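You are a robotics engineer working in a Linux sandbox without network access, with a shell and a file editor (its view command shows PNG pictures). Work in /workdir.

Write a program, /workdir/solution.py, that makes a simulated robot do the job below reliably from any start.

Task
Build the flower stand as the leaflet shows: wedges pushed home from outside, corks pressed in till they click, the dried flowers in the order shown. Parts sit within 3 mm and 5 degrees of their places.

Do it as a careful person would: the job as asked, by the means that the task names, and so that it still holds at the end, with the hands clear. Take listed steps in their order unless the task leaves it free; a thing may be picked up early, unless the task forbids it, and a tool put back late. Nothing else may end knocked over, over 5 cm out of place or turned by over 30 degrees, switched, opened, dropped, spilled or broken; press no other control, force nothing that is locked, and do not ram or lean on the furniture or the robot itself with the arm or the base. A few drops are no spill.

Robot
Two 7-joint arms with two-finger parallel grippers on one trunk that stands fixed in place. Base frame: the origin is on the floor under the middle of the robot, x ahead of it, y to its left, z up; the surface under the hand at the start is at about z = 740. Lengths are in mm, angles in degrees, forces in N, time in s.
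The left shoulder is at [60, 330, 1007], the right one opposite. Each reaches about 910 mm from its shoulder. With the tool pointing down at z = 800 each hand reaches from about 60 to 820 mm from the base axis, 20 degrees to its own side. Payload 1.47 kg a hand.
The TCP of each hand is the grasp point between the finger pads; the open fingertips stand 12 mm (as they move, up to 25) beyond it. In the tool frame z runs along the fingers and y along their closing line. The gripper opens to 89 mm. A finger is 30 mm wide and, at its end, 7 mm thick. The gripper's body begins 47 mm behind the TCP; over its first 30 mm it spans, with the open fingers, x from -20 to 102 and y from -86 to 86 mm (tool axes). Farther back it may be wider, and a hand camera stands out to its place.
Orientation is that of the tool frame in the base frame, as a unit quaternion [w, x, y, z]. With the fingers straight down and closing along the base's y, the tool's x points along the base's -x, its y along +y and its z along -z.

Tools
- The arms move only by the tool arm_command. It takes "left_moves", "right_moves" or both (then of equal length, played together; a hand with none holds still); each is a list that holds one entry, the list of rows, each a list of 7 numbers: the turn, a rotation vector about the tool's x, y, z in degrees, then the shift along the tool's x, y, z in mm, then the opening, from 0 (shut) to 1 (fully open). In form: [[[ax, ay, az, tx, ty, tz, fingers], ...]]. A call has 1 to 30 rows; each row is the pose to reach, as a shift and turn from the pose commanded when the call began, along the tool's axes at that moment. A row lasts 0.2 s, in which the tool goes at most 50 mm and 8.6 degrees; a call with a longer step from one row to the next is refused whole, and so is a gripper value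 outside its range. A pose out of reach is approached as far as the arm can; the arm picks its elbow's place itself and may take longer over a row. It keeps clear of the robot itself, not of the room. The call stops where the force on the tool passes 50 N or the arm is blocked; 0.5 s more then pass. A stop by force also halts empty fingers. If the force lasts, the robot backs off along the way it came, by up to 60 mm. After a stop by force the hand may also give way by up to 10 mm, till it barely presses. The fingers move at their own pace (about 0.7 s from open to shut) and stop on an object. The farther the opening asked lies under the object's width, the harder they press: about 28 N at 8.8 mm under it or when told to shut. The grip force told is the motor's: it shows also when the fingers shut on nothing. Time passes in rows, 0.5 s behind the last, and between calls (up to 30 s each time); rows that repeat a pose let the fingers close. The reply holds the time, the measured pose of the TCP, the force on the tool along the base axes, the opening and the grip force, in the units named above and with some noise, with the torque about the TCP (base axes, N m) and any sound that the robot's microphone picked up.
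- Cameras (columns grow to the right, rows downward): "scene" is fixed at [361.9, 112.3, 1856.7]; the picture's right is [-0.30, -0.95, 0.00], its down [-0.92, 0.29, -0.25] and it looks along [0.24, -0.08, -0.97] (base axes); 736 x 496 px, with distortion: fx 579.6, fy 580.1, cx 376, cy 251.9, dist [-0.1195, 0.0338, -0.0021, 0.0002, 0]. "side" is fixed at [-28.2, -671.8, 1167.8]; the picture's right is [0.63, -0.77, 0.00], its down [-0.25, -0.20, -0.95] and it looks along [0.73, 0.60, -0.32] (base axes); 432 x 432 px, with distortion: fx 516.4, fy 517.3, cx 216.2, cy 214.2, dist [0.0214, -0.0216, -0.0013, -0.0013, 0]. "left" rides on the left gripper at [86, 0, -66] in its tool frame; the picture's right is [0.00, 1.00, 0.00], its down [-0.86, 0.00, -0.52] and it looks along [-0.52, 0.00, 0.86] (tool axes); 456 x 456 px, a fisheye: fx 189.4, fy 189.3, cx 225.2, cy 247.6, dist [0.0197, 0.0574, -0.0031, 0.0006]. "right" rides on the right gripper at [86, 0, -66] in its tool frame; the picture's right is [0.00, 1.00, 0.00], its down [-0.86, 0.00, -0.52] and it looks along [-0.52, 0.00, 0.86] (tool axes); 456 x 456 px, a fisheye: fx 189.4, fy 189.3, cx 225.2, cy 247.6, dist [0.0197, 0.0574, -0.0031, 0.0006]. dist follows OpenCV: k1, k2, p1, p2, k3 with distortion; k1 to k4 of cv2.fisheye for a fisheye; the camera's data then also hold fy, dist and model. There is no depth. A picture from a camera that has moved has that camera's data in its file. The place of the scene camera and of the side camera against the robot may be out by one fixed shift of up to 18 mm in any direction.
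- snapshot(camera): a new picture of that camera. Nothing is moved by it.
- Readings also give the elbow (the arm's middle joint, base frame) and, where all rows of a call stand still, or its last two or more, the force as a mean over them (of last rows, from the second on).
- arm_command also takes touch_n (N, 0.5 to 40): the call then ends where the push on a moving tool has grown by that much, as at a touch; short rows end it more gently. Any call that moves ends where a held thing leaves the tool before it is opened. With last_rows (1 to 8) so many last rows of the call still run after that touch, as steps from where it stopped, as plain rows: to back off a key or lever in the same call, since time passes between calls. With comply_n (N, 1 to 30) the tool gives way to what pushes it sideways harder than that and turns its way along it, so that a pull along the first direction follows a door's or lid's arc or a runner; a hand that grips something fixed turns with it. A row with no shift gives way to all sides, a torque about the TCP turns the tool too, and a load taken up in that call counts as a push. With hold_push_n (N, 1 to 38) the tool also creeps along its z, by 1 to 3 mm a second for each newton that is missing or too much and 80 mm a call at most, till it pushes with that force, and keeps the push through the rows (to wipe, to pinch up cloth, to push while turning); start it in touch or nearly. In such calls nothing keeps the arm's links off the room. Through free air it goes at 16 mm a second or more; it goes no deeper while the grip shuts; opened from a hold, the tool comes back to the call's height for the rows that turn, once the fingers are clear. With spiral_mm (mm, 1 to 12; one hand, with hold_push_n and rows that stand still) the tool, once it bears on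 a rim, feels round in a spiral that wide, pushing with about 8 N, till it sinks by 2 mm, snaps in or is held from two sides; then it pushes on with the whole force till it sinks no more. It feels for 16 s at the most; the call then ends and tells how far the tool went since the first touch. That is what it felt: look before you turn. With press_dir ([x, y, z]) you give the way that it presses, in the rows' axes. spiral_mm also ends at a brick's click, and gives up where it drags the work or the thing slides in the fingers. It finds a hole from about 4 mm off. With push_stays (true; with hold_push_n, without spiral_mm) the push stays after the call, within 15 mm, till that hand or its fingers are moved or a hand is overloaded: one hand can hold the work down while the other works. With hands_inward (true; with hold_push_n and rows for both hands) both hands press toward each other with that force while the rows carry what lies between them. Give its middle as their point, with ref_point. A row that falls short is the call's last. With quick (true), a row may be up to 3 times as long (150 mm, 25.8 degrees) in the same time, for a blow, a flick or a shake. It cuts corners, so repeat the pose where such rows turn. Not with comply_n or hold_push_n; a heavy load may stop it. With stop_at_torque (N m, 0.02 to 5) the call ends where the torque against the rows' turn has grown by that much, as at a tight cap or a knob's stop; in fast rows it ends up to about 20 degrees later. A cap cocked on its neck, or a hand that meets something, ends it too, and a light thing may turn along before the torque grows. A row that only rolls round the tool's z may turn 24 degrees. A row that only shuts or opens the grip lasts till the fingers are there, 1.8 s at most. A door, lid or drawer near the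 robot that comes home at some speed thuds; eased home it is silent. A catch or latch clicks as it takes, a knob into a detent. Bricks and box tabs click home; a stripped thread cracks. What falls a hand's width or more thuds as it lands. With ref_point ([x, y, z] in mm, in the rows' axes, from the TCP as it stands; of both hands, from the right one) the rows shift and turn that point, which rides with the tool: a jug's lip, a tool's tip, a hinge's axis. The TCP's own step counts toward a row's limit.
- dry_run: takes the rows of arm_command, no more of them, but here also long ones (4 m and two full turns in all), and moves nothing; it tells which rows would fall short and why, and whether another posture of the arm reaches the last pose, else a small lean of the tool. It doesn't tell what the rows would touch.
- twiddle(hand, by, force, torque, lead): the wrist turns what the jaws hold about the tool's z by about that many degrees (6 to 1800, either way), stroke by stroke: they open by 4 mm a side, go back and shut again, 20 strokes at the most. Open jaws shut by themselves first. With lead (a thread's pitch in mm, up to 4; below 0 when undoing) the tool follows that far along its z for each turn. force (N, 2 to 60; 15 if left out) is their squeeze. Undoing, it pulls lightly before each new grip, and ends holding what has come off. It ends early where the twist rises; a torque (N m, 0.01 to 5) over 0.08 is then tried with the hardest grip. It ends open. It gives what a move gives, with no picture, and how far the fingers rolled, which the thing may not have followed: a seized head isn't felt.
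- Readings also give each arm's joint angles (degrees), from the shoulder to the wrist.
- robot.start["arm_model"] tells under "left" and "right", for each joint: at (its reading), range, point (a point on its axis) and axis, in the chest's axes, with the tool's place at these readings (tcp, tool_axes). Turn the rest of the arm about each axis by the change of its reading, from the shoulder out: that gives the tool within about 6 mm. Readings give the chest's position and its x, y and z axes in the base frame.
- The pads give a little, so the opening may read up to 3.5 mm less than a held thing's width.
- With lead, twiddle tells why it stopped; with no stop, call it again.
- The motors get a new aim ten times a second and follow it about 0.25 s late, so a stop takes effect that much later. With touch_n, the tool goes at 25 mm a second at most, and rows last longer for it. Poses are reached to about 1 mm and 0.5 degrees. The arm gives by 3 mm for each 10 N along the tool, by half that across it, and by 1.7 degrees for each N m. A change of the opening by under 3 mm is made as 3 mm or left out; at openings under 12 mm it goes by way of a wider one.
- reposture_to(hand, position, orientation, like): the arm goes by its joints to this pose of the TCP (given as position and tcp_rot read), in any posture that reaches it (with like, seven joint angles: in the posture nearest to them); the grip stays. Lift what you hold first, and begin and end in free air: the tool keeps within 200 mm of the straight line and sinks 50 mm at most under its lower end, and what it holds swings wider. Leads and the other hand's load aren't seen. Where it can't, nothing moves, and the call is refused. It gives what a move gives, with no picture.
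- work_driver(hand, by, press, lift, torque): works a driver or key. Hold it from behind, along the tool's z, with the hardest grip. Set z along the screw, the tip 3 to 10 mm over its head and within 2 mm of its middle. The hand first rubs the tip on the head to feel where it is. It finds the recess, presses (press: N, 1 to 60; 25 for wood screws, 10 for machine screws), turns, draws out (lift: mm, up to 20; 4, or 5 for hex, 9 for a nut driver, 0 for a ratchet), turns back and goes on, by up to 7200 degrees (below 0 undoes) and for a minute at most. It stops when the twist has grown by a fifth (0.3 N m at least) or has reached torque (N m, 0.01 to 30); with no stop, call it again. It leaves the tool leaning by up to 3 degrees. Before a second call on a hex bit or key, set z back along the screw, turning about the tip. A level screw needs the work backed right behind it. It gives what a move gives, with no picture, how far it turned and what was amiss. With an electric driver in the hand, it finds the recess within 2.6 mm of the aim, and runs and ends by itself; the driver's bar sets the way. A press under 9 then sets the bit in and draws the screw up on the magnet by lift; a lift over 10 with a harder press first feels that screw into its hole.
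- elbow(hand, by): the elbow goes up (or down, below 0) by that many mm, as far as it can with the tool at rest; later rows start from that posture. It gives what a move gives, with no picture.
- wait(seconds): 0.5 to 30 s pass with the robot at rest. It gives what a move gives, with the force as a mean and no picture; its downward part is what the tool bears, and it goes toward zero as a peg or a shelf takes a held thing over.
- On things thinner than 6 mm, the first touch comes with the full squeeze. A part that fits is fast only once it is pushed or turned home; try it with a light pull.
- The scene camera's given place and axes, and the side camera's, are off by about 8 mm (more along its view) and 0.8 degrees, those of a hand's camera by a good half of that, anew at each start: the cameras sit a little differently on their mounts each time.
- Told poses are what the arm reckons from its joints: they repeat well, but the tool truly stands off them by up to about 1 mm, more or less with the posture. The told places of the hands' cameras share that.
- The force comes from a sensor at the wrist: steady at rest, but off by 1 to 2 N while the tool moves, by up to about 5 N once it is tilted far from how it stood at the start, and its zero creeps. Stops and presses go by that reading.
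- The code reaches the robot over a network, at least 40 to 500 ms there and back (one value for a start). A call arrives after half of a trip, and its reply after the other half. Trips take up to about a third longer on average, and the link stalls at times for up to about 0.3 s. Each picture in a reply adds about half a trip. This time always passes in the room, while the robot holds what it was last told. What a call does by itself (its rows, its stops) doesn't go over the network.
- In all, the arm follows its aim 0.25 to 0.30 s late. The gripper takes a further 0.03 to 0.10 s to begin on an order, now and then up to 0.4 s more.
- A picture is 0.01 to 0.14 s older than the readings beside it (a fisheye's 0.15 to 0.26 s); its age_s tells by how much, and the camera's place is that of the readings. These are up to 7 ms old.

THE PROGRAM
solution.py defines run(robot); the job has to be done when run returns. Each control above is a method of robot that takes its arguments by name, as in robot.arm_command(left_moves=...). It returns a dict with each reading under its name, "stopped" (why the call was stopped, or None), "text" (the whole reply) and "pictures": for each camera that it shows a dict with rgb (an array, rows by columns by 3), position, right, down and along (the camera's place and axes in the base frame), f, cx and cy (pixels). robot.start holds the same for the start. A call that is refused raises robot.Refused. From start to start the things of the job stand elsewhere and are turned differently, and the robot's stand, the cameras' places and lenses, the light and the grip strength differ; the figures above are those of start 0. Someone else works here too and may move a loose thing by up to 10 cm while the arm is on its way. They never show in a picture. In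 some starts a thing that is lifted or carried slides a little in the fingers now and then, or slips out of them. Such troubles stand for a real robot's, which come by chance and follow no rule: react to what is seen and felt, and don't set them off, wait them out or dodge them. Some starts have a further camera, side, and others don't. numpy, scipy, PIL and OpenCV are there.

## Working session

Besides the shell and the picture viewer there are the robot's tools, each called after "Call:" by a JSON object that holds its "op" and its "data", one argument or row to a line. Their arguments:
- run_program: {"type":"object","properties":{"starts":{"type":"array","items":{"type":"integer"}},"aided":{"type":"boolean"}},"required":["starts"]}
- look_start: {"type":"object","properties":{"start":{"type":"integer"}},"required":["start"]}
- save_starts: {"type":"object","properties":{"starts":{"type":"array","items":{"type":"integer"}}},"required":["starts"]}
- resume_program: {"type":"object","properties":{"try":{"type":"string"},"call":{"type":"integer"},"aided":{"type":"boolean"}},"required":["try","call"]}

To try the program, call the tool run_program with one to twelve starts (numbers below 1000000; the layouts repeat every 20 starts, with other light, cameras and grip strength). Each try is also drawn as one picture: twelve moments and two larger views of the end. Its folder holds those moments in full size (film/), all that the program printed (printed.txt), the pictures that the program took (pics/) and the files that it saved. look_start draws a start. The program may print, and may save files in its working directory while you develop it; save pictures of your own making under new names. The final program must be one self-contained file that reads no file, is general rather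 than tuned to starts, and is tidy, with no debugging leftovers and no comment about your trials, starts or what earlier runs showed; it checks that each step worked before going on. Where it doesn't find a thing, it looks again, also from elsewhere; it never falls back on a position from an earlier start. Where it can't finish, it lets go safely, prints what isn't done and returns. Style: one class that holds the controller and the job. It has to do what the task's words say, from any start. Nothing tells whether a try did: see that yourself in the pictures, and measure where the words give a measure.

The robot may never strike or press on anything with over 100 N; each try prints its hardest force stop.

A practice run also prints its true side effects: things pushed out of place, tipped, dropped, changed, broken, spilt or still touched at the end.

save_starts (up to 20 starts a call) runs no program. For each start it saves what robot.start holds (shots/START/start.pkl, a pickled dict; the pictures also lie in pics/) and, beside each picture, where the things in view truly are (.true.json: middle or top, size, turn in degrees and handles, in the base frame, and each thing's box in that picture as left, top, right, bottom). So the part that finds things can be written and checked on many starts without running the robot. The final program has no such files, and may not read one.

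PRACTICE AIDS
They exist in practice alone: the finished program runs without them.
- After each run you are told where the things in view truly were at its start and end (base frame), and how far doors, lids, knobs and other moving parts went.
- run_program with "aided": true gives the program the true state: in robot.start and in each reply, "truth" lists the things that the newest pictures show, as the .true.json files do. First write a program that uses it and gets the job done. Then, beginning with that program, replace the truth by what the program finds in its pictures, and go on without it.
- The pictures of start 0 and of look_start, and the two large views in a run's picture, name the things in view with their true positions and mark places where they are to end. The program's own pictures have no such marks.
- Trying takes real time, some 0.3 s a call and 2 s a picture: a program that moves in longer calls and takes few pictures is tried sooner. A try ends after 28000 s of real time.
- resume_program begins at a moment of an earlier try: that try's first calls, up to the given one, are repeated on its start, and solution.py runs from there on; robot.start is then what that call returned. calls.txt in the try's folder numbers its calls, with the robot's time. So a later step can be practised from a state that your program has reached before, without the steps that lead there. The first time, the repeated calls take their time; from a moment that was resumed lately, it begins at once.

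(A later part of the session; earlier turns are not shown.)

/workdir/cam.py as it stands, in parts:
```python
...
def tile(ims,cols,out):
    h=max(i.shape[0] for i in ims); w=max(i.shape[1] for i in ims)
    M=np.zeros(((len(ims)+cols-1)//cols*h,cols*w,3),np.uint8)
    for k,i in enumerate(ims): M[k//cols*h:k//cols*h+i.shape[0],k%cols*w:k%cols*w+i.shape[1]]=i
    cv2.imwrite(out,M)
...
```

```bash
cd /workdir; cat exp_kin.py exp_phys.py; cat exp_survey.py; cat tmp/geo.py tmp/geo2.py tmp/geo3.py; cat cam.py mont.py
```

```text
JOINT_LIMITS = np.array([[-170, -110, -170, 24, -170, -85, -169], [170, 110, 170, 168, 170, 170, 169]])
EASY_JOINTS = np.array([[-120, -60, -70, 42, -95, 10, -150], [120, 75, 70, 150, 95, 130, 150]])
JOINT_WEIGHTS = np.array([0, 0, 1.2, 0, 0.5, 0, 0.02]) * 1e-4

class B:
    def __init__(self, robot):
        self.robot=robot; self.state=robot.start
        self.arms={h:self.read_arm(h) for h in HANDS}
    def tool(self,hand):
        return pose(self.state[hand+'_position'],Rotation.from_quat(self.state[hand+'_tcp_rot'],scalar_first=True).as_matrix())

import json,time
class E(B):
    def __init__(self, robot):
        B.__init__(self, robot); self.aim={h:self.tool(h) for h in HANDS}; self.open={h:1. for h in HANDS}; self.f=open('log.txt','w'); self.shots=[]; self.n=0; self.times=[]
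    def log(self,*a): print(*a,file=self.f,flush=True)
    def call(self,name,**kw):
        self.n+=1
        t=time.time(); t0=self.state['time']; self.state=getattr(self.robot,name)(**kw); self.times.append((name,round(self.state['time']-t0,1),round(time.time()-t,1))); return self.state
    def rep(self,h,tag):
        s=self.state; T=self.tool(h)
        self.log('%3d %-14s t%.0f'%(self.n,tag,s['time']),h[0],'p',np.round(T[:3,3],1),'err',np.round((T-self.aim[h])[:3,3],1),np.round(turn_between(self.aim[h],T),1),'F',s[h+'_wrist_force'],'w',s[h+'_grip_width'],s[h+'_finger_force'],(s['stopped'] or '')[16:],{k:v for k,v in s.items() if k not in self.known and 'mean' not in k and 'allow' not in k and 'stopped' not in k} or '')
    def go(self,h,goal,tag='',g=None,n=None,still=1,**kw):
        a=self.aim[h]
        if g is not None: self.open[h]=g
        n=n or int(max(1,np.ceil(norm(turn_between(a,goal))/8),np.ceil(norm((goal-a)[:3,3])/40)))
        self.call('arm_command',**{h+'_moves':self.rows(h,goal,n,still,self.open[h])},**kw)
        if tag: self.rep(h,tag)
        if self.state['stopped'] or 'hold_push_n' in kw: 
            F=np.array(self.state[h+'_wrist_force']); self.aim[h]=moved(self.tool(h),-F*[.2,.2,.55])
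    def by(self,h,d,tag='',**kw): self.go(h,moved(self.aim[h],d),tag,**kw)
    def grip(self,h,w,tag='grip'): self.go(h,self.aim[h],tag,g=w/89,still=0)
    def jump(self,h,goal):
        q,s=self.postures(h,[goal]); x=Rotation.from_matrix(goal[:3,:3]).as_quat(scalar_first=True)
        if not np.isfinite(s[0]): self.log('unreachable',goal[:3,3])
        self.call('reposture_to',hand=h,position=goal[:3,3].tolist(),orientation=x.tolist(),like=q[0].tolist()); self.aim[h]=goal
    def over(self,h,goal,z=960):
        def top(T):
            for zz in range(int(z),int(T[2,3]),-10):
                U=moved(T,[0,0,zz-T[2,3]])
                if self.postures(h,[U])[1][0]<20: return U
            return T
        U=top(self.aim[h])
        if U is not self.aim[h]: self.go(h,U,still=0)
        self.jump(h,top(goal))
    def look(self,*cams):
        out=[]
        for c in cams:
            self.n+=1; t=time.time(); o=self.robot.snapshot(camera=c); self.times.append((c,0,round(time.time()-t,1))); self.shots.append((c,o['pictures'][c],{k:v for k,v in self.state.items() if k!='pictures'},o.get('truth'))); out+=flat(o.get('truth'))
        for t in out: self.truth.setdefault(t['name'],[])
        for n in set(t['name'] for t in out):
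            for t in out:
                if t['name']==n:
                    self.truth[n]=[o for o in self.truth[n] if norm(np.subtract(o['centre'],t['centre']))>8]+[t]
        return out
    def show(self,name,*cams):
        seen=set()
        for t in self.look(*cams):
            if t['name']==name and str(t['centre']) not in seen:
                seen.add(str(t['centre'])); self.log('      truth',name,t['centre'],t['yaw'],t['tilt'],'rel',np.round(carry(inverse(self.P()),t['centre']),1))
    def P(self):
        t=self.truth['stand plinth'][-1]; return pose([*t['centre'][:2],0])@turn(Z,t['yaw'])
    def T(self,name,near=None):
        c=self.truth[name]; t=c[-1] if near is None else min(c,key=lambda t:norm(np.subtract(t['centre'][:2],near)))
        return pose(t['centre'])@turn(Z,t['yaw'])
    def best(self,h,goals):
        s=self.postures(h,goals)[1]; return int(np.argmin(s))
    def pair(self,h,picks,places):
        s=self.postures(h,picks)[1][:,None]+self.postures(h,places)[1][None]; i,j=np.unravel_index(np.argmin(s),s.shape); return picks[i],places[j]
def flat(tr):
    tr=tr['things'] if isinstance(tr,dict) and 'things' in tr else tr
    if isinstance(tr,dict): tr=[t for v in tr.values() for t in (v['things'] if isinstance(v,dict) else v)]
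    return tr or []
def tip(w): return 12+55*np.sqrt(1-((w/2-8.98)/55)**2)-42.04
def down(T,x,y,ztip,yaw,w,lean=0):
    p=carry(T,[x,y,0]); return tool_pose([p[0],p[1],ztip],heading(T[:2,0])+yaw,lean)@shift(z=-tip(w))
def run(robot):
    import pickle,traceback
    e=E(robot); e.known=set(robot.start)|{'stopped','text','truth'}; e.truth={}
    for t in flat(robot.start['truth']):
        e.truth.setdefault(t['name'],[])
        if not any(o['centre']==t['centre'] for o in e.truth[t['name']]): e.truth[t['name']].append(t)
    try: job(e)
    except Exception: e.log(traceback.format_exc())
    e.log(e.times)
    pickle.dump(e.shots,open('shots.pkl','wb'))

def push(e,h,tag,fs,**kw):
    for f in fs: e.go(h,e.aim[h],tag+' push%d'%f,hold_push_n=f,still=4,**kw)
def pull(e,h,by=8):
    a=e.tool(h); e.go(h,moved(a,[0,0,by]),'pull',n=2,still=2); e.go(h,a,'back',n=2,still=1)
def job(e):
    (jobA if norm(np.array(STARTS)-e.state['left_position']).min()<1 else jobB)(e)
def jobA(e):
    h='left'
    e.jump('right',tool_pose([380,-330,1080],180-40))
    for k,near in enumerate([(601,281),(739,157)]):
        S=e.T('stepped post',near); P=e.P(); zb=S[2,3]-54
        pick,place=e.pair(h,[down(S,0,0,zb+80,a,16) for a in (90,-90)],[down(P,104*(1-2*k),18,746+80,a,16) for a in (-90,)])
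        e.open[h]=.45; e.over(h,pick); e.go(h,pick,'post at'); e.grip(h,0); e.over(h,place,950)
        e.go(h,moved(place,[0,0,20])); e.look(h); d=e.T('stepped post',place[:2,3])[:3,3]-place[:3,3]; d[2]=0
        if norm(d)<4: place=moved(place,-d)
        e.go(h,moved(place,[0,0,-2]),'post touch',touch_n=5,n=5)
        if e.tool(h)[2,3]-place[2,3]>4: e.go(h,e.aim[h],'spiral',hold_push_n=6,spiral_mm=3,still=1)
        if k==0:
            a=e.tool(h); goal=pose([525,-85,a[2,3]])@turn(Z,96)@pose(axes=a[:3,:3]); e.go(h,goal,'drag',n=14,still=2)
        else: push(e,h,'post',(10,)); pull(e,h); push(e,h,'post',(30,)); pull(e,h)
        e.grip(h,40); e.by(h,[0,0,100]); e.show('stepped post',h)
    for name,z in (('dark rail',782),('pale rail',820)):
        S=e.T(name); P=e.P()
        pick,place=e.pair(h,[down(S,0,0,757.5,a,48) for a in (0,180)],[down(P,0,18,z+1.5,a,48) for a in (0,180)])
        e.open[h]=.72; e.over(h,pick); e.go(h,pick,'rail at'); e.grip(h,0); e.over(h,place,930)
        e.go(h,moved(place,[0,0,858-z]),'hover'); e.show(name,h); d=e.T(name)[:3,3]-place[:3,3]; d[2]=0
        if norm(d)<4: place=moved(place,-d)
        e.go(h,moved(place,[0,0,-3]),'touch',touch_n=6,n=8)
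        for _ in range(2):
            if e.tool(h)[2,3]-place[2,3]>4: e.go(h,e.aim[h],'spiral',hold_push_n=10,spiral_mm=3,still=1)
        push(e,h,name,(20,)); pull(e,h,6)
        e.grip(h,64); e.by(h,[0,0,100]); e.show(name,h)
    e.over(h,tool_pose([380,330,1080],180+40),1080)
    h='right'
    for k,near in enumerate([(500,-188),(457,-296)]):
        S=e.T('wedge',near); P=e.P(); zb=S[2,3]-10; s=1-2*k
        W=P@shift(s*107,18,0)@turn(Z,180*k); opts=[(down(S,23,0,zb+9.5,a,6),down(W,23,0,830+9.5,a,6)) for a in (0,180)]
        pick,place=min(opts,key=lambda o:e.postures(h,o)[1].sum()); out=W[:3,0]
        e.open[h]=.25; e.over(h,pick,930); e.go(h,pick,'wedge at'); e.grip(h,0); e.over(h,moved(place,out*28),930)
        e.go(h,moved(place,out*28+Z*1),'wedge hover'); e.show('wedge',h); d=carry(inverse(W),e.T('wedge',place[:2,3])[:3,3])
        if abs(d[1])<4: e.by(h,-W[:3,1]*d[1])
        for _ in range(3): e.by(h,-out*10,'wedge in',touch_n=3,n=2,still=1)
        e.show('wedge',h)
        e.grip(h,22); e.by(h,[0,0,30]); e.open[h]=.7; e.look(h); P=e.P(); W=P@shift(s*107,18,0)@turn(Z,180*k)
        pin=min([down(W,9,0,842,a,32) for a in (90,-90)],key=lambda o:e.postures(h,[o])[1][0])
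        e.go(h,moved(pin,[0,0,30])); e.go(h,pin,'pinch at')
        for w in (36,30,0): e.grip(h,w,'pinch%d'%w)
        e.grip(h,50); e.by(h,[0,0,60]); e.show('wedge',h)
def jobB(e):
    h='right'; e.jump('left',tool_pose([380,330,1080],180+40))
    S=pose(e.T('glass tube',(529,-336))[:3,3]); zb=S[2,3]-46; H=pose(e.T('slate sign')[:3,3]+[135,-28,0])
    pick=down(S,0,0,zb+72,90,25); place=down(H,0,0,748+72,35,25)
    e.open[h]=.5; e.over(h,pick); e.go(h,pick,'tube at'); e.grip(h,0); e.over(h,place,960); e.go(h,moved(place,[0,0,55])); e.go(h,moved(place,[0,0,-3]),'touch',touch_n=5,n=6)
    e.grip(h,42); e.by(h,[0,0,70]); e.show('glass tube',h); H=pose(e.T('glass tube',H[:2,3])[:3,3]); top=H[2,3]+46
    S=pose(e.T('slate sign')[:3,3]+[65,28,0]); pick=down(S,0,0,763,90,30); place=down(H,0,0,top+1,35,30)
    e.open[h]=.52; e.over(h,pick,930); e.go(h,moved(pick,[0,0,20])); e.look(h); e.go(h,moved(pick,[0,0,-8]),'cork at',touch_n=3,n=4); e.by(h,[0,0,3]); e.grip(h,0); e.look(h); e.over(h,place,930)
    e.go(h,moved(place,[0,0,18]),'hover'); e.look(h); e.go(h,moved(place,[0,0,-3]),'touch',touch_n=4,n=5); e.look(h); push(e,h,'held cork',(8,)); e.go(h,e.tool(h))
    e.grip(h,46); e.by(h,[0,0,25]); e.look(h); e.grip(h,0); e.by(h,[0,0,-25],'touch top',touch_n=3,n=5)
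    push(e,h,'cork',(8,14,20,26,32,38))
    e.go(h,moved(e.tool(h),[0,0,50]),g=.35); e.look(h)
    name='billy button stem'; S=pose(e.T(name)[:3,3])
    pick=down(S,0,0,835,180,3,-55)@shift(z=9); place=down(H,0,0,835,180,3,-55)@shift(z=9)
    e.over(h,pick@shift(z=-50),980); e.go(h,pick@shift(z=-50)); e.look(h); e.go(h,pick,'stem at'); e.grip(h,0); e.look(h)
    e.by(h,[0,0,115]); e.show(name,h); e.go(h,moved(place,[0,0,115]),'hover'); e.show(name,h); e.go(h,moved(place,[0,0,42]),'down',touch_n=2,n=8); e.show(name,h)
    e.grip(h,30); e.go(h,e.aim[h]@shift(z=-60)); e.show(name,h)
    P=e.P(); S=e.T('slate sign')
    pick,place=min([(down(S,0,0,764,a,4),down(P,0,-38,770,a,4)) for a in (0,180)],key=lambda o:e.postures(h,o)[1].sum())
    e.open[h]=.25; e.over(h,pick,980); e.go(h,pick,'sign at'); e.grip(h,0); e.over(h,place,940)
    e.go(h,moved(place,[0,0,12]),'hover'); e.show('slate sign',h); d=e.T('slate sign')[:3,3]-place[:3,3]; d[2]=0
    if norm(d)<4: place=moved(place,-d)
    e.go(h,moved(place,[0,0,-8]),'touch',touch_n=4,n=5)
    if e.tool(h)[2,3]-place[2,3]>4: e.go(h,e.aim[h],'spiral',hold_push_n=6,spiral_mm=3,still=1)
    push(e,h,'sign',(10,20)); pull(e,h,4)
    e.grip(h,22); e.by(h,[0,0,80]); e.show('slate sign',h)
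STARTS=[[364.9, 142.0, 1133.0], [366.4, 138.1, 1110.5], [372.5, 119.4, 1070.9]]
    def call(self,name,**kw):
        import time
        t=time.time(); t0=self.state['time']
        self.state=getattr(self.robot,name)(**kw)
        print(name,'dt %.1f real %.1f'%(self.state['time']-t0,time.time()-t),self.state['stopped'])
        return self.state
    def err(self,h):
        T=self.tool(h); print('   ',h,'err',np.round((T-self.aim[h])[:3,3],1),np.round(turn_between(self.aim[h],T),2),self.state[h+'_joint angles'],self.state[h+'_wrist_force'])
    def rows(self,h,goal,n,still,g=1.):
        a=self.aim[h]; out=[]
        for k in list(range(1,n+1))+[n]*still:
            p=blend(a,goal,k/n); out.append([float(v) for v in np.r_[turn_between(a,p),(inverse(a)@p)[:3,3],g]])
        self.aim[h]=goal
        return [out]
    def jump(self,h,goal):
        q,s=self.postures(h,[goal]); x=Rotation.from_matrix(goal[:3,:3]).as_quat(scalar_first=True)
        print('plan',np.round(q[0],1),s, 'maxdq',np.abs(q[0]-self.state[h+'_joint angles']).max().round(), 'dist',norm((goal-self.aim[h])[:3,3]).round())
        self.call('reposture_to',hand=h,position=goal[:3,3].tolist(),orientation=x.tolist(),like=q[0].tolist()); self.aim[h]=goal; self.err(h)
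    def snap(self,c):
        o=self.robot.snapshot(camera=c); self.shots.append((c,o['pictures'][c],{k:v for k,v in self.state.items() if k!='pictures'}))
        if c in HANDS: print('      cam',np.round(carry(inverse(self.tool(c)),o['pictures'][c]['position']),2))

def run(robot):
    import pickle
    b=B(robot); b.shots=[]; b.aim={h:b.tool(h) for h in HANDS}
    tr=robot.start['truth']; tr=tr['things'] if isinstance(tr,dict) and 'things' in tr else tr
    if isinstance(tr,dict): tr=[t for v in tr.values() for t in (v['things'] if isinstance(v,dict) else v)]
    get=lambda n:np.array([t for t in tr if t['name']==n][0]['centre'])
    cr=get('slate sign')+[95,0,0]; cl=get('pale rail')*0.6+get('stand plinth')*0.4
    cl[1]=max(cl[1],cr[1]+440)
    def view(c,dx,dy):
        yaw=heading([-dx,-dy]); T=tool_pose((0,0,0),yaw,6)
        cam=np.array([min(c[0],610)+dx,c[1]+dy,1015]); return moved(T,cam-carry(T,[86,0,-66]))
    pat=[(-140,-150),(90,-140),(90,140),(-140,150)]
    for k,(dx,dy) in enumerate(pat):
        g={'left':view(cl,dx,dy),'right':view(cr,dx,dy)}
        if k==0:
            for h in ('right','left'): b.jump(h,g[h])
        else:
            n=int(max(np.ceil(norm(turn_between(b.aim[h],g[h]))/22) for h in HANDS))
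            b.call('arm_command',left_moves=b.rows('left',g['left'],n,3),right_moves=b.rows('right',g['right'],n,3),quick=True)
            for h in HANDS: b.err(h)
        for h in HANDS: b.snap(h)
    b.call('wait',seconds=0.5)
    for h in HANDS: b.err(h)
    b.snap('left')
    pickle.dump((b.shots,tr,robot.start),open('shots.pkl','wb'))
    for d,still in (((0,0,0),1),((0.5,0,0),0),((0.5,0,0),2),((0,-1,0),0),((0,0,-10),0),((0,0,0),1)):
        b.call('arm_command',left_moves=b.rows('left',moved(b.aim['left'],d),1,still)); b.err('left')
from dev import *
m=load(['00_head','10_build','15_free'],['40_see'],'\nSHADES=np.array([[.33,.34,.33],[1,-1,0],[-.5,-.5,1]],np.float32)\n')
globals().update({k:v for k,v in vars(m).items() if not k.startswith('_')})
P0=dict(pl=244,pw=100,ph=22,mx=17,my=31,mpx=104,mpy=18,sl=57.6,sw=5,sy=-38,hd=26.2,dx=17.4,dy=31,px=17.4,py=21.2,rw=48,
 Lx=260,Ly=240,skx=66,sky=-80,skw=46,skd=32,skh=24,spx=44,spw=8,
 Rx=260,Ry=240,cx=-35,cw=36,cl=204,ch=20,cd=20,tx=35,tw=42,tl=210,th=47,td=26,fx=100,fw=20,fl=190,fh=58,hw=20,hh=13,hsl=72,hwl=54,hy=82,hx=-100)
def shapes(p):
    p=Record(**p); S={}
    def boxes(c,sol,holes,sp): return shape(c,[block_body(b) for b in sol]+holes,sol,sp)
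    S['plinth']=boxes('oak',[block(p.pl,p.pw,0,p.ph)],[hole(oblong(p.mx,p.my,p.ph,s*p.mpx,p.mpy)) for s in (-1,1)]+[hole(oblong(p.sl,p.sw,p.ph,0,p.sy))],4)
    for n,a,b in (('dark',p.dx,p.dy),('pale',p.px,p.py)):
        S[n]=boxes('oak',[block(244,p.rw,0,10)],[hole(oblong(a,b,10,s*104)) for s in (-1,1)]+[hole(circle(p.hd/2,10,x)) for x in (-66,-22,22,66)],4)
    S['L']=boxes('slate',[block(p.Lx,p.Ly,0,8)]+[block(p.skw,p.skd,8,p.skh,s*p.skx,p.sky) for s in (-1,1)]+[block(p.spw,140,8,16,s*p.spx,42.5) for s in (-1,1)],[],6)
    ys=(-84,-28,28,84)
    S['R']=boxes('slate',[block(p.Rx,p.Ry,0,8),block(p.cw,p.cl,8,p.ch,p.cx),block(p.tw,p.tl,8,p.th,p.tx),block(p.fw,p.fl,8,p.fh,p.fx),block(p.hw,p.hsl,8,p.hh,p.hx)]+[block(p.hw,p.hwl,8,p.hh,p.hx,s*p.hy) for s in (-1,1)],[hole(circle(p.cd/2,p.ch,p.cx,y)) for y in ys]+[hole(circle(p.td/2,p.th,p.tx,y)) for y in ys],6)
    return S
def setup(s,S,mode=0):
    shots,tr,st=pickle.load(open(f'runs/005_start{s}/shots.pkl','rb'))
    d=D(); d.mounts={h:pose() for h in HANDS}; V=[]
    for c,pic,state in shots[:8]:
        d.state=state; V.append(d.take_view(c,pic))
        if mode:
            v=V[-1]; first=[u for u in V if u.hand==c][0]; v.pose=v.gripper.pose@inverse(first.gripper.pose)@first.told
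    g=lambda n:[t for t in tr if t['name']==n][0]
    T=lambda n,z:pose([*g(n)['centre'][:2],z])@turn(Z,g(n)['yaw'])
    poses=dict(plinth=T('stand plinth',740),dark=T('dark rail',756),pale=T('pale rail',756),L=T('pale rail',740),R=T('slate sign',740)@turn(Z,90)@shift(100))
    th={n:Record(kind=n,shape=S[n],pose=poses[n]) for n in poses}
    return d,V,th,poses,tr
def bundle(d,V,th,stages,vs=(.4,.1)):
    F=[freedom([t],t.pose,[5,5,.05],[.02,.02,2]) for t in th.values()]+[freedom([v for v in V if v.hand==h],None,6,.7) for h in HANDS]+[freedom([v],None,*vs) for v in V]
    return d.fit(list(th.values()),V,F,stages),F
STARTS=[0,1,3,5,7,9,12,14,15,16,17,18]
ST=[(r,False) for r in (9,7,5,4,3,2,2,1.5)]
if __name__=='__main__':
    S=shapes(P0)
    for s in STARTS:
        d,V,th,poses,tr=setup(s,S); t=time.time(); sm,F=bundle(d,V,th,ST)
        good={n:np.mean(np.concatenate([(abs(e.offset)<.8)&(e.clear>.3) for e in sm if e.thing is th[n]])).round(2) for n in th}
        print(s,'%.1fs'%(time.time()-t),*good.values(),[np.round(f.motion[:3,3],1) for f in F[5:7]],[np.round((th[n].pose-poses[n])[:2,3],1) for n in th])
        if s==0: tile([overlay(d,V[i],sm,1.6) for i in (0,4,1,5)],2,'tmp/a.png')
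exec(open('tmp/geo.py').read().split("if __name__")[0])
p=dict(P0); p.update(skx=64,skw=43,skd=30,skh=22,cw=34,cl=202,th=39,tw=42,fw=22,fh=47,hsl=70,hwl=53,hy=82); names=[k for k in p if k not in ('pl',)]
mode=int(sys.argv[1]); ST2=[(r,False) for r in (9,7,5,4,3,3,2,2)]
data=[setup(s,shapes(p),mode) for s in STARTS]
for it in range(5,12):
    if it in (7,): data=[setup(s,shapes(p),mode) for s in STARTS]
    S=shapes(p); dS={k:shapes({**p,k:p[k]+.002}) for k in names}; H=np.eye(len(names))/25; b=np.zeros(len(names)); out=[]; VN=[]
    for d,V,th,poses,tr in data:
        for n in th: th[n].shape=S[n]
        sm,F=bundle(d,V,th,ST2[:6] if it in (5,7) else [(r,False) for r in ((6,5,5) if it<5 else (3,3,3) if it<9 else (2,1.5))],vs=(.4,.1) if it in (5,7) else (.03,.01))
        A=np.concatenate([np.concatenate([d.edge_slopes(e,f) for f in F],1) for e in sm]); r=np.concatenate([e.offset for e in sm]); w=np.concatenate([e.clear*e.trust for e in sm])/(1+(r/(4 if it<5 else 1.5 if it<9 else .6))**2)**2
        B=np.concatenate([np.stack([dot(((dS[k][e.thing.kind].points-S[e.thing.kind].points)[e.chosen]/.002)@e.thing.pose[:3,:3].T,e.across) if len(dS[k][e.thing.kind].points)==len(S[e.thing.kind].points) else 0*e.offset for k in names],1) for e in sm])
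        sp=np.concatenate([f.spread for f in F]); AA=(A.T*w)@A+np.diag(sp**-2.); AB=(A.T*w)@B; K=np.linalg.solve(AA,AB)
        H+=(B.T*w)@B-AB.T@K; b+=(B.T*w)@r-K.T@((A.T*w)@r); out.append([np.mean(np.concatenate([(abs(e.offset)<.8)&(e.clear>.3) for e in sm if e.thing is th[n]])) for n in th]+[np.sqrt(np.sum(w*r*r)/w.sum())])
    dp=np.linalg.solve(H,b)
    for k,x in zip(names,dp): p[k]+=x*1
    print(np.mean(out,0).round(3))
print({k:round(float(v),1) for k,v in p.items()}); pickle.dump(p,open('tmp/p.pkl','wb'))
S=shapes(p)
for mode in (0,1):
  E=[];N=[];Q=[]
  for s in STARTS:
    d,V,th,poses,tr=setup(s,S,mode); sm,F=bundle(d,V,th,ST,vs=(1,.3)); E.append([(th[n].pose-poses[n])[:2,3] for n in th]); N.append([np.r_[f.motion[:3,3],turn_between(pose(),f.motion)] for f in F[7:]])
    if s==5 and mode==0: tile([overlay(d,V[i],sm,crop=((228,170),130),size=700) for i in (4,1,5,7)],2,'tmp/a.png')
  print(mode,'err mean',np.mean(E,0).round(1).tolist(),'sd',np.std(E,0).round(1).tolist(),'view noise',np.std(np.reshape(N,(-1,6)),0).round(2))
exec(open('tmp/geo.py').read().split("if __name__")[0])
p=dict(P0); p.update(skx=64,skw=45,skd=28,skh=20); S=shapes(p); b=block(260,240,0,8); S['R']=shape('slate',[block_body(b)],S['R'].solids,6)
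hs=[8,13,20,46,50,58]; acc={h:[] for h in hs}; accL={h:[] for h in (8,16,20)}
np.set_printoptions(suppress=True,linewidth=200)
for s in STARTS:
    d,V,th,poses,tr=setup(s,S,1); sm,F=bundle(d,V,th,ST)
    for h in hs: acc[h]+=[cv2.cvtColor(ortho(d,v,th['R'].pose,h,280,250,.6),cv2.COLOR_BGR2GRAY)/np.percentile(v.rgb[60:280,80:-80],80) for v in V if v.hand=='right']
    for h in accL: accL[h]+=[cv2.cvtColor(ortho(d,v,th['L'].pose,h,280,250,.6),cv2.COLOR_BGR2GRAY)/np.percentile(v.rgb[60:280,80:-80],80) for v in V[2::2]]
    if s<4:
        shots=pickle.load(open(f'runs/005_start{s}/shots.pkl','rb'))[0]
        for i in (0,2,4,6,8): d.state=shots[i][2]; v=d.take_view('left',shots[i][1]); R=inverse(v.gripper.pose)@v.told; print(s,i,R[:3,3].round(2),turn_between(pose(),R).round(2),v.told[:3,3].round(2))
ims=[grid(cv2.cvtColor(np.clip(np.median(a,0)*300,0,255).astype(np.uint8),cv2.COLOR_GRAY2BGR),.6,280,250) for a in list(acc.values())+list(accL.values())]
tile(ims,3,'tmp/a.png'); pickle.dump((acc,accL),open('tmp/acc.pkl','wb'))
import numpy as np, cv2, pickle
from scipy.spatial.transform import Rotation as Rot
def quat2R(q): return Rot.from_quat([q[1],q[2],q[3],q[0]]).as_matrix()
def camR(c):
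    u,_,vt=np.linalg.svd(np.c_[c['right'],c['down'],c['along']]); return u@vt
def proj_local(c,P):
    k=c['dist']
    if c['model']=='fisheye':
        r=np.hypot(P[...,0],P[...,1])+1e-9; t=np.arctan2(r,P[...,2]); t2=t*t
        s=t*(1+t2*(k[0]+t2*(k[1]+t2*(k[2]+t2*k[3]))))/r
        x,y=P[...,0]*s,P[...,1]*s
    else:
        a,b=P[...,0]/P[...,2],P[...,1]/P[...,2]; r2=a*a+b*b
        s=1+r2*(k[0]+r2*(k[1]+r2*k[4]))
        x=a*s+2*k[2]*a*b+k[3]*(r2+2*a*a); y=b*s+k[2]*(r2+2*b*b)+2*k[3]*a*b
    return np.stack([c['f']*x+c['cx'],c['fy']*y+c['cy']],-1)
def proj(c,P): return proj_local(c,(np.asarray(P,float)-c['position'])@camR(c))
def virt(c,target,half,size=500,up=(0,0,1)):
    """pinhole view from the camera's centre toward target; half = mm at target"""
    d=np.array(target,float)-c['position']; D=np.linalg.norm(d); d/=D
    r=np.cross(d,up); r/=np.linalg.norm(r); dn=np.cross(d,r)
    g=(np.arange(size)-(size-1)/2)*2*half/size
    P=np.array(target,float)+g[None,:,None]*r+g[:,None,None]*dn
    uv=proj(c,P).astype(np.float32)
    return cv2.remap(c['rgb'],uv[...,0],uv[...,1],cv2.INTER_CUBIC)[...,::-1].copy()
def ortho(c,o,ex,ey,w,h,res):
    """picture of the plane through o spanned by ex (right), ey (up)"""
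    gx=(np.arange(int(w/res))+.5)*res-w/2; gy=h/2-(np.arange(int(h/res))+.5)*res
    P=np.array(o,float)+gx[None,:,None]*np.array(ex,float)+gy[:,None,None]*np.array(ey,float)
    uv=proj(c,P).astype(np.float32)
    return cv2.remap(c['rgb'],uv[...,0],uv[...,1],cv2.INTER_CUBIC)[...,::-1].copy()
def tile(ims,cols,out):
    h=max(i.shape[0] for i in ims); w=max(i.shape[1] for i in ims)
    M=np.zeros(((len(ims)+cols-1)//cols*h,cols*w,3),np.uint8)
    for k,i in enumerate(ims): M[k//cols*h:k//cols*h+i.shape[0],k%cols*w:k%cols*w+i.shape[1]]=i
    cv2.imwrite(out,M)
def grid(im,res,w,h,step=10):
    im=im.copy()
    for x in np.arange(-(w//2//step)*step,w/2,step):
        u=int(round((x+w/2)/res-.5)); cv2.line(im,(u,0),(u,6 if x%50 else 14),(0,0,255),1); cv2.line(im,(u,im.shape[0]-(6 if x%50 else 14)),(u,im.shape[0]),(0,0,255),1)
    for y in np.arange(-(h//2//step)*step,h/2,step):
        v=int(round((h/2-y)/res-.5)); cv2.line(im,(0,v),(6 if y%50 else 14,v),(0,0,255),1)
    return im
def axes(yaw):
    a=np.radians(yaw); return np.array([np.cos(a),np.sin(a),0]),np.array([-np.sin(a),np.cos(a),0])
import sys, cv2, numpy as np
def montage(files, cols, scale=1.0, out='tmp/m.png', crop=None):
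    ims=[]
    for f in files:
        im=cv2.imread(f)
        if im is None: continue
        if crop: im=im[crop[1]:crop[3],crop[0]:crop[2]]
        im=cv2.resize(im,None,fx=scale,fy=scale,interpolation=cv2.INTER_CUBIC if scale>1 else cv2.INTER_AREA)
        cv2.putText(im,'/'.join(f.split('/')[-3::2]),(4,14),0,0.45,(0,0,255),1)
        ims.append(im)
    h=max(i.shape[0] for i in ims); w=max(i.shape[1] for i in ims)
    rows=(len(ims)+cols-1)//cols
    M=np.zeros((rows*h,cols*w,3),np.uint8)
    for k,i in enumerate(ims):
        M[k//cols*h:k//cols*h+i.shape[0],k%cols*w:k%cols*w+i.shape[1]]=i
    cv2.imwrite(out,M)
if __name__=='__main__':
    montage(sys.argv[4:],int(sys.argv[2]),float(sys.argv[3]),sys.argv[1])
```

View /workdir/start0/pics/000_scene.png

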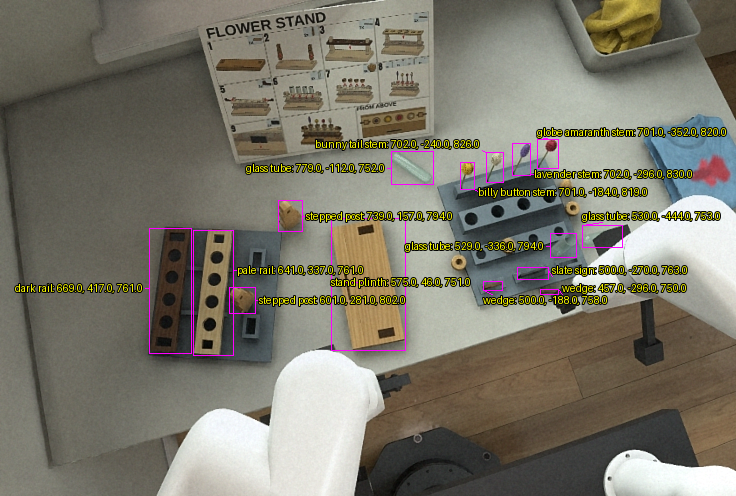

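```bash
cd /workdir; python3 truth.py | head -120
```

```text
== billy button stem [24.0, 23.0, 143.0] 20
== bunny tail stem [20.0, 19.0, 156.0] 20
== dark rail [244.0, 48.0, 10.0] 20
== glass tube [25.0, 25.0, 92.0] 80

0: (779,-112,752 y127 t90) (458,-356,786 y140 t0) (529,-336,794 y39 t0) (530,-444,753 y178 t90)
1: (657,-85,786 y-173 t0) (555,-409,752 y177 t90) (635,-248,794 y-90 t0) (458,-177,786 y74 t0)
2: (649,-241,794 y57 t0) (685,-292,794 y-90 t0) (648,-359,794 y124 t0) (675,-455,786 y91 t0)
3: (698,-237,786 y-180 t0) (521,-288,794 y121 t0) (535,-348,794 y146 t0) (660,-489,794 y26 t0)
4: (635,-86,794 y-90 t0) (635,-142,794 y-90 t0) (596,-215,794 y-173 t0) (635,-254,794 y-90 t0)
5: (679,-409,753 y180 t90) (736,-408,753 y-176 t90) (729,-87,786 y-4 t0) (635,-304,794 y-90 t0)
6: (455,-397,786 y-129 t0) (743,-237,786 y-166 t0) (473,-341,794 y-151 t0) (518,-403,786 y-76 t0)
7: (598,-230,794 y-81 t0) (493,17,753 y-1 t90) (745,-220,786 y142 t0) (461,-95,794 y166 t0)
8: (592,-110,794 y69 t0) (722,-88,786 y31 t0) (549,-86,786 y-96 t0) (744,-306,786 y-163 t0)
9: (482,-101,753 y13 t90) (699,-104,753 y-15 t90) (596,-178,794 y92 t0) (659,-405,786 y-18 t0)
10: (522,-134,794 y-8 t0) (685,-192,794 y-90 t0) (685,-248,794 y-90 t0) (791,-349,786 y4 t0)
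11: (691,-51,753 y178 t90) (635,-192,794 y-90 t0) (598,-292,794 y93 t0) (577,-352,786 y-80 t0)
12: (742,-362,786 y166 t0) (752,-552,753 y-160 t90) (625,-189,763 y122 t71) (536,-504,786 y41 t0)
13: (612,-547,752 y-4 t90) (739,-236,786 y-176 t0) (720,-187,752 y177 t90) (528,-204,753 y-169 t90)
14: (599,-185,794 y132 t0) (532,-181,794 y-96 t0) (560,-354,786 y-40 t0) (635,-304,794 y-90 t0)
15: (457,-227,786 y-161 t0) (589,-353,753 y-4 t90) (457,-175,786 y146 t0) (704,-303,786 y-84 t0)
16: (723,-402,786 y-152 t0) (550,-454,753 y-179 t90) (690,-442,753 y-179 t90) (743,-317,786 y-169 t0)
17: (601,-88,786 y131 t0) (540,-85,786 y-165 t0) (791,-344,786 y-93 t0) (667,-397,752 y-4 t90)
18: (598,-198,794 y-127 t0) (522,-190,794 y-64 t0) (635,-298,794 y-90 t0) (497,-453,753 y0 t90)
19: (595,-282,794 y140 t0) (635,-142,794 y-90 t0) (635,-198,794 y-90 t0) (744,-293,786 y172 t0)
== globe amaranth stem [21.0, 20.0, 144.0] 20
== lavender stem [15.0, 14.0, 164.0] 20

0: (702,-296,830 y-90 t1) | 1: (701,-247,830 y-90 t1) | 2: (752,-346,830 y-90 t1)
3: (701,-397,830 y-90 t1) | 4: (702,-196,830 y-90 t1) | 5: (701,-246,830 y-90 t1)
6: (701,-297,830 y-90 t1) | 7: (696,-181,830 y-86 t1) | 8: (702,-246,830 y-90 t1)
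9: (701,-297,830 y-90 t1) | 10: (751,-247,830 y-90 t1) | 11: (702,-246,830 y-90 t1)
12: (702,-396,830 y-90 t1) | 13: (702,-396,830 y-90 t1) | 14: (702,-246,830 y-90 t1)
15: (701,-197,830 y-90 t1) | 16: (702,-297,830 y-90 t2) | 17: (751,-247,830 y-90 t1)
18: (701,-297,830 y-90 t1) | 19: (701,-197,830 y-90 t1)
== pale rail [244.0, 48.0, 10.0] 20

0: (641,337,761 y-19 t0) | 1: (569,367,761 y7 t0) | 2: (628,285,761 y0 t0)
3: (592,228,761 y7 t0) | 4: (558,396,761 y-2 t0) | 5: (658,379,761 y11 t0)
6: (656,320,761 y-1 t0) | 7: (604,406,761 y-3 t0) | 8: (563,373,761 y1 t0)
9: (559,319,761 y3 t0) | 10: (612,359,761 y-6 t0) | 11: (601,371,761 y7 t0)
12: (614,202,761 y3 t0) | 13: (598,229,761 y-2 t0) | 14: (581,386,761 y-7 t0)
15: (592,417,761 y2 t0) | 16: (630,302,761 y-15 t0) | 17: (650,340,761 y0 t0)
18: (576,310,761 y-1 t0) | 19: (625,351,761 y-12 t0)
== slate sign [56.0, 4.0, 30.0] 20

0: (500,-270,763 y-90 t0) | 1: (500,-220,763 y-90 t0) | 2: (550,-320,763 y-90 t0)
3: (500,-370,763 y-90 t0) | 4: (500,-170,763 y-90 t0) | 5: (500,-220,763 y-90 t0)
6: (500,-270,763 y-90 t0) | 7: (493,-167,763 y-86 t0) | 8: (500,-220,763 y-90 t0)
9: (500,-270,763 y-90 t0) | 10: (550,-220,763 y-90 t0) | 11: (500,-220,763 y-90 t0)
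12: (500,-370,763 y-90 t0) | 13: (500,-370,763 y-90 t0) | 14: (500,-220,763 y-90 t0)
15: (500,-170,763 y-90 t0) | 16: (500,-270,763 y-90 t0) | 17: (550,-220,763 y-90 t0)
18: (500,-270,763 y-90 t0) | 19: (500,-170,763 y-90 t0)
== stand plinth [244.0, 100.0, 22.0] 20

0: (575,46,751 y174 t0) | 1: (657,78,751 y172 t0) | 2: (610,-82,751 y-173 t0)
3: (622,-47,751 y-3 t0) | 4: (662,113,751 y70 t0) | 5: (567,72,751 y30 t0)
6: (643,23,751 y58 t0) | 7: (678,122,751 y38 t0) | 8: (569,44,751 y-154 t0)
9: (561,39,751 y108 t0) | 10: (681,54,751 y111 t0) | 11: (673,59,751 y-161 t0)
12: (661,-113,751 y167 t0) | 13: (642,-78,751 y52 t0) | 14: (612,89,751 y87 t0)
15: (625,178,751 y160 t0) | 16: (574,-19,751 y-160 t0) | 17: (651,73,751 y17 t0)
18: (712,25,751 y115 t0) | 19: (656,94,751 y166 t0)
== stepped post [16.0, 42.0, 108.0] 40

0: (601,281,802 y-136 t0) (739,157,794 y-156 t0)
1: (520,154,748 y-27 t90) (578,268,802 y123 t0)
2: (547,112,794 y-162 t0) (601,184,802 y82 t1)
3: (628,161,802 y160 t0) (528,67,794 y131 t0)
4: (566,317,802 y175 t0) (735,327,794 y8 t0)
5: (551,257,802 y118 t0) (667,313,802 y-10 t0)
6: (461,222,794 y103 t0) (649,267,802 y-81 t0)
7: (596,316,802 y9 t0) (813,334,748 y14 t90)
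8: (488,258,802 y151 t1) (542,253,802 y-179 t0)
9: (723,205,794 y5 t0) (590,218,802 y-93 t0)
10: (536,256,802 y-70 t1) (614,273,802 y-73 t0)
11: (718,206,794 y-122 t0) (638,270,802 y147 t1)
12: (626,-4,760 y79 t78) (528,0,748 y166 t90)
13: (531,151,803 y-92 t0) (703,168,802 y117 t1)
14: (539,336,802 y81 t0) (691,190,748 y135 t90)
15: (488,341,802 y167 t0) (714,334,802 y143 t0)
16: (594,216,802 y108 t0) (715,197,802 y74 t0)
17: (857,254,748 y-1 t90) (670,261,802 y159 t0)
18: (462,223,802 y81 t0) (811,228,758 y-86 t99)
19: (622,292,802 y21 t0) (733,258,802 y-176 t0)
== wedge [38.0, 6.0, 20.0] 40

0: (500,-188,758 y90 t0) (457,-296,750 y78 t0)
1: (594,-178,758 y-75 t0) (630,-357,750 y36 t0)
2: (505,-387,750 y53 t0) (576,-374,758 y-99 t0)
3: (453,-269,745 y59 t109) (466,-316,757 y162 t25)
4: (452,-179,754 y-11 t13) (595,-298,756 y77 t19)
5: (747,-160,750 y138 t0) (591,-359,743 y-21 t90)
6: (462,-184,756 y169 t19) (667,-318,758 y77 t0)
7: (516,-141,758 y83 t0) (522,-286,758 y81 t0)
8: (461,-182,755 y167 t18) (501,-358,743 y-159 t90)
9: (673,-300,758 y89 t0) (455,-391,743 y109 t90)
10: (568,-157,758 y63 t0) (711,-352,750 y-155 t0)
11: (458,-159,755 y23 t16) (455,-317,754 y-32 t15)
12: (449,-356,743 y-55 t90) (446,-489,743 y61 t90)
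13: (528,-303,758 y74 t0) (456,-504,750 y-8 t0)
14: (459,-284,755 y29 t17) (466,-354,750 y143 t0)
15: (614,-30,743 y26 t90) (460,-283,743 y90 t90)
16: (461,-198,755 y-144 t20) (456,-173,747 y-31 t98)
17: (706,-92,750 y175 t0) (574,-237,758 y-94 t0)
18: (494,-132,754 y-79 t13) (454,-325,754 y21 t14)
19: (451,-166,743 y-69 t90) (497,-219,758 y167 t0)
0 ['scene', 'right', 'left', 'side'] [364.9, 142.0, 1133.0] [403.6, -226.4, 1106.1] [-0.1, 0.1, 1007.0] 189 189 (456, 456) fisheye
1 ['scene', 'right', 'left', 'side'] [361.3, 151.4, 1090.0] [453.9, -663.8, 1083.9] [0.1, 0.1, 1007.1] 189 189 (456, 456) fisheye
2 ['scene', 'right', 'left', 'side'] [372.5, 122.9, 1105.3] [401.7, -229.9, 1094.6] [0.1, -0.0, 1007.2] 189 189 (456, 456) fisheye
3 ['scene', 'right', 'left', 'side'] [384.8, 73.1, 1063.9] [302.2, -649.1, 1113.8] [0.1, 0.2, 1007.1] 189 189 (456, 456) fisheye
4 ['scene', 'right', 'left', 'side'] [395.6, 240.0, 1061.6] [430.6, -169.3, 1070.4] [0.0, -0.1, 1006.9] 189 189 (456, 456) fisheye
5 ['scene', 'right', 'left', 'side'] [370.0, 129.0, 1095.7] [424.3, -186.1, 1061.5] [0.1, -0.0, 1007.1] 189 189 (456, 456) fisheye
6 ['scene', 'right', 'left', 'side'] [373.4, 118.8, 1107.1] [344.1, -186.9, 1127.6] [0.0, -0.2, 1007.1] 189 189 (456, 456) fisheye
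7 ['scene', 'right', 'left', 'side'] [365.8, 137.9, 1143.4] [360.6, -152.9, 1139.0] [-0.1, 0.1, 1007.0] 189 189 (456, 456) fisheye
8 ['scene', 'right', 'left', 'side'] [418.7, 197.6, 1063.3] [403.3, -227.4, 1094.4] [0.1, 0.1, 1006.9] 189 189 (456, 456) fisheye
9 ['scene', 'right', 'left', 'side'] [437.1, 153.3, 1057.0] [341.4, -615.0, 1100.7] [-0.0, 0.0, 1007.0] 189 189 (456, 456) fisheye
10 ['scene', 'right', 'left', 'side'] [371.1, 124.5, 1092.5] [440.6, -677.5, 1013.7] [-0.1, -0.2, 1007.0] 189 189 (456, 456) fisheye
11 ['scene', 'right', 'left', 'side'] [408.8, 217.5, 1097.8] [410.1, -214.4, 1081.7] [-0.2, -0.1, 1006.8] 189 189 (456, 456) fisheye
12 ['scene', 'right', 'left', 'side'] [318.1, 32.4, 1144.0] [324.8, -219.2, 1132.7] [-0.2, -0.1, 1007.1] 189 189 (456, 456) fisheye
13 ['scene', 'right', 'left', 'side'] [386.0, 67.3, 1056.0] [471.6, -449.6, 1076.0] [-0.1, 0.1, 1006.9] 189 189 (456, 456) fisheye
```

```bash
cd /workdir; python3 -c "
import cv2,numpy as np
from cam import tile
ims=[]
for s in range(20):
    im=cv2.imread(f'shots/{s}/pics/000_scene.png')
    if im is None:
        import glob; im=cv2.imread(glob.glob(f'shots/{s}/pics/*scene.png')[0])
    im=im[0:430,80:720]; im=cv2.resize(im,None,fx=.78,fy=.78,interpolation=cv2.INTER_AREA); cv2.putText(im,str(s),(4,20),0,.7,(0,0,255),2); ims.append(im)
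tile(ims,4,'tmp/a.png')
"
```

```text
(no output)
```

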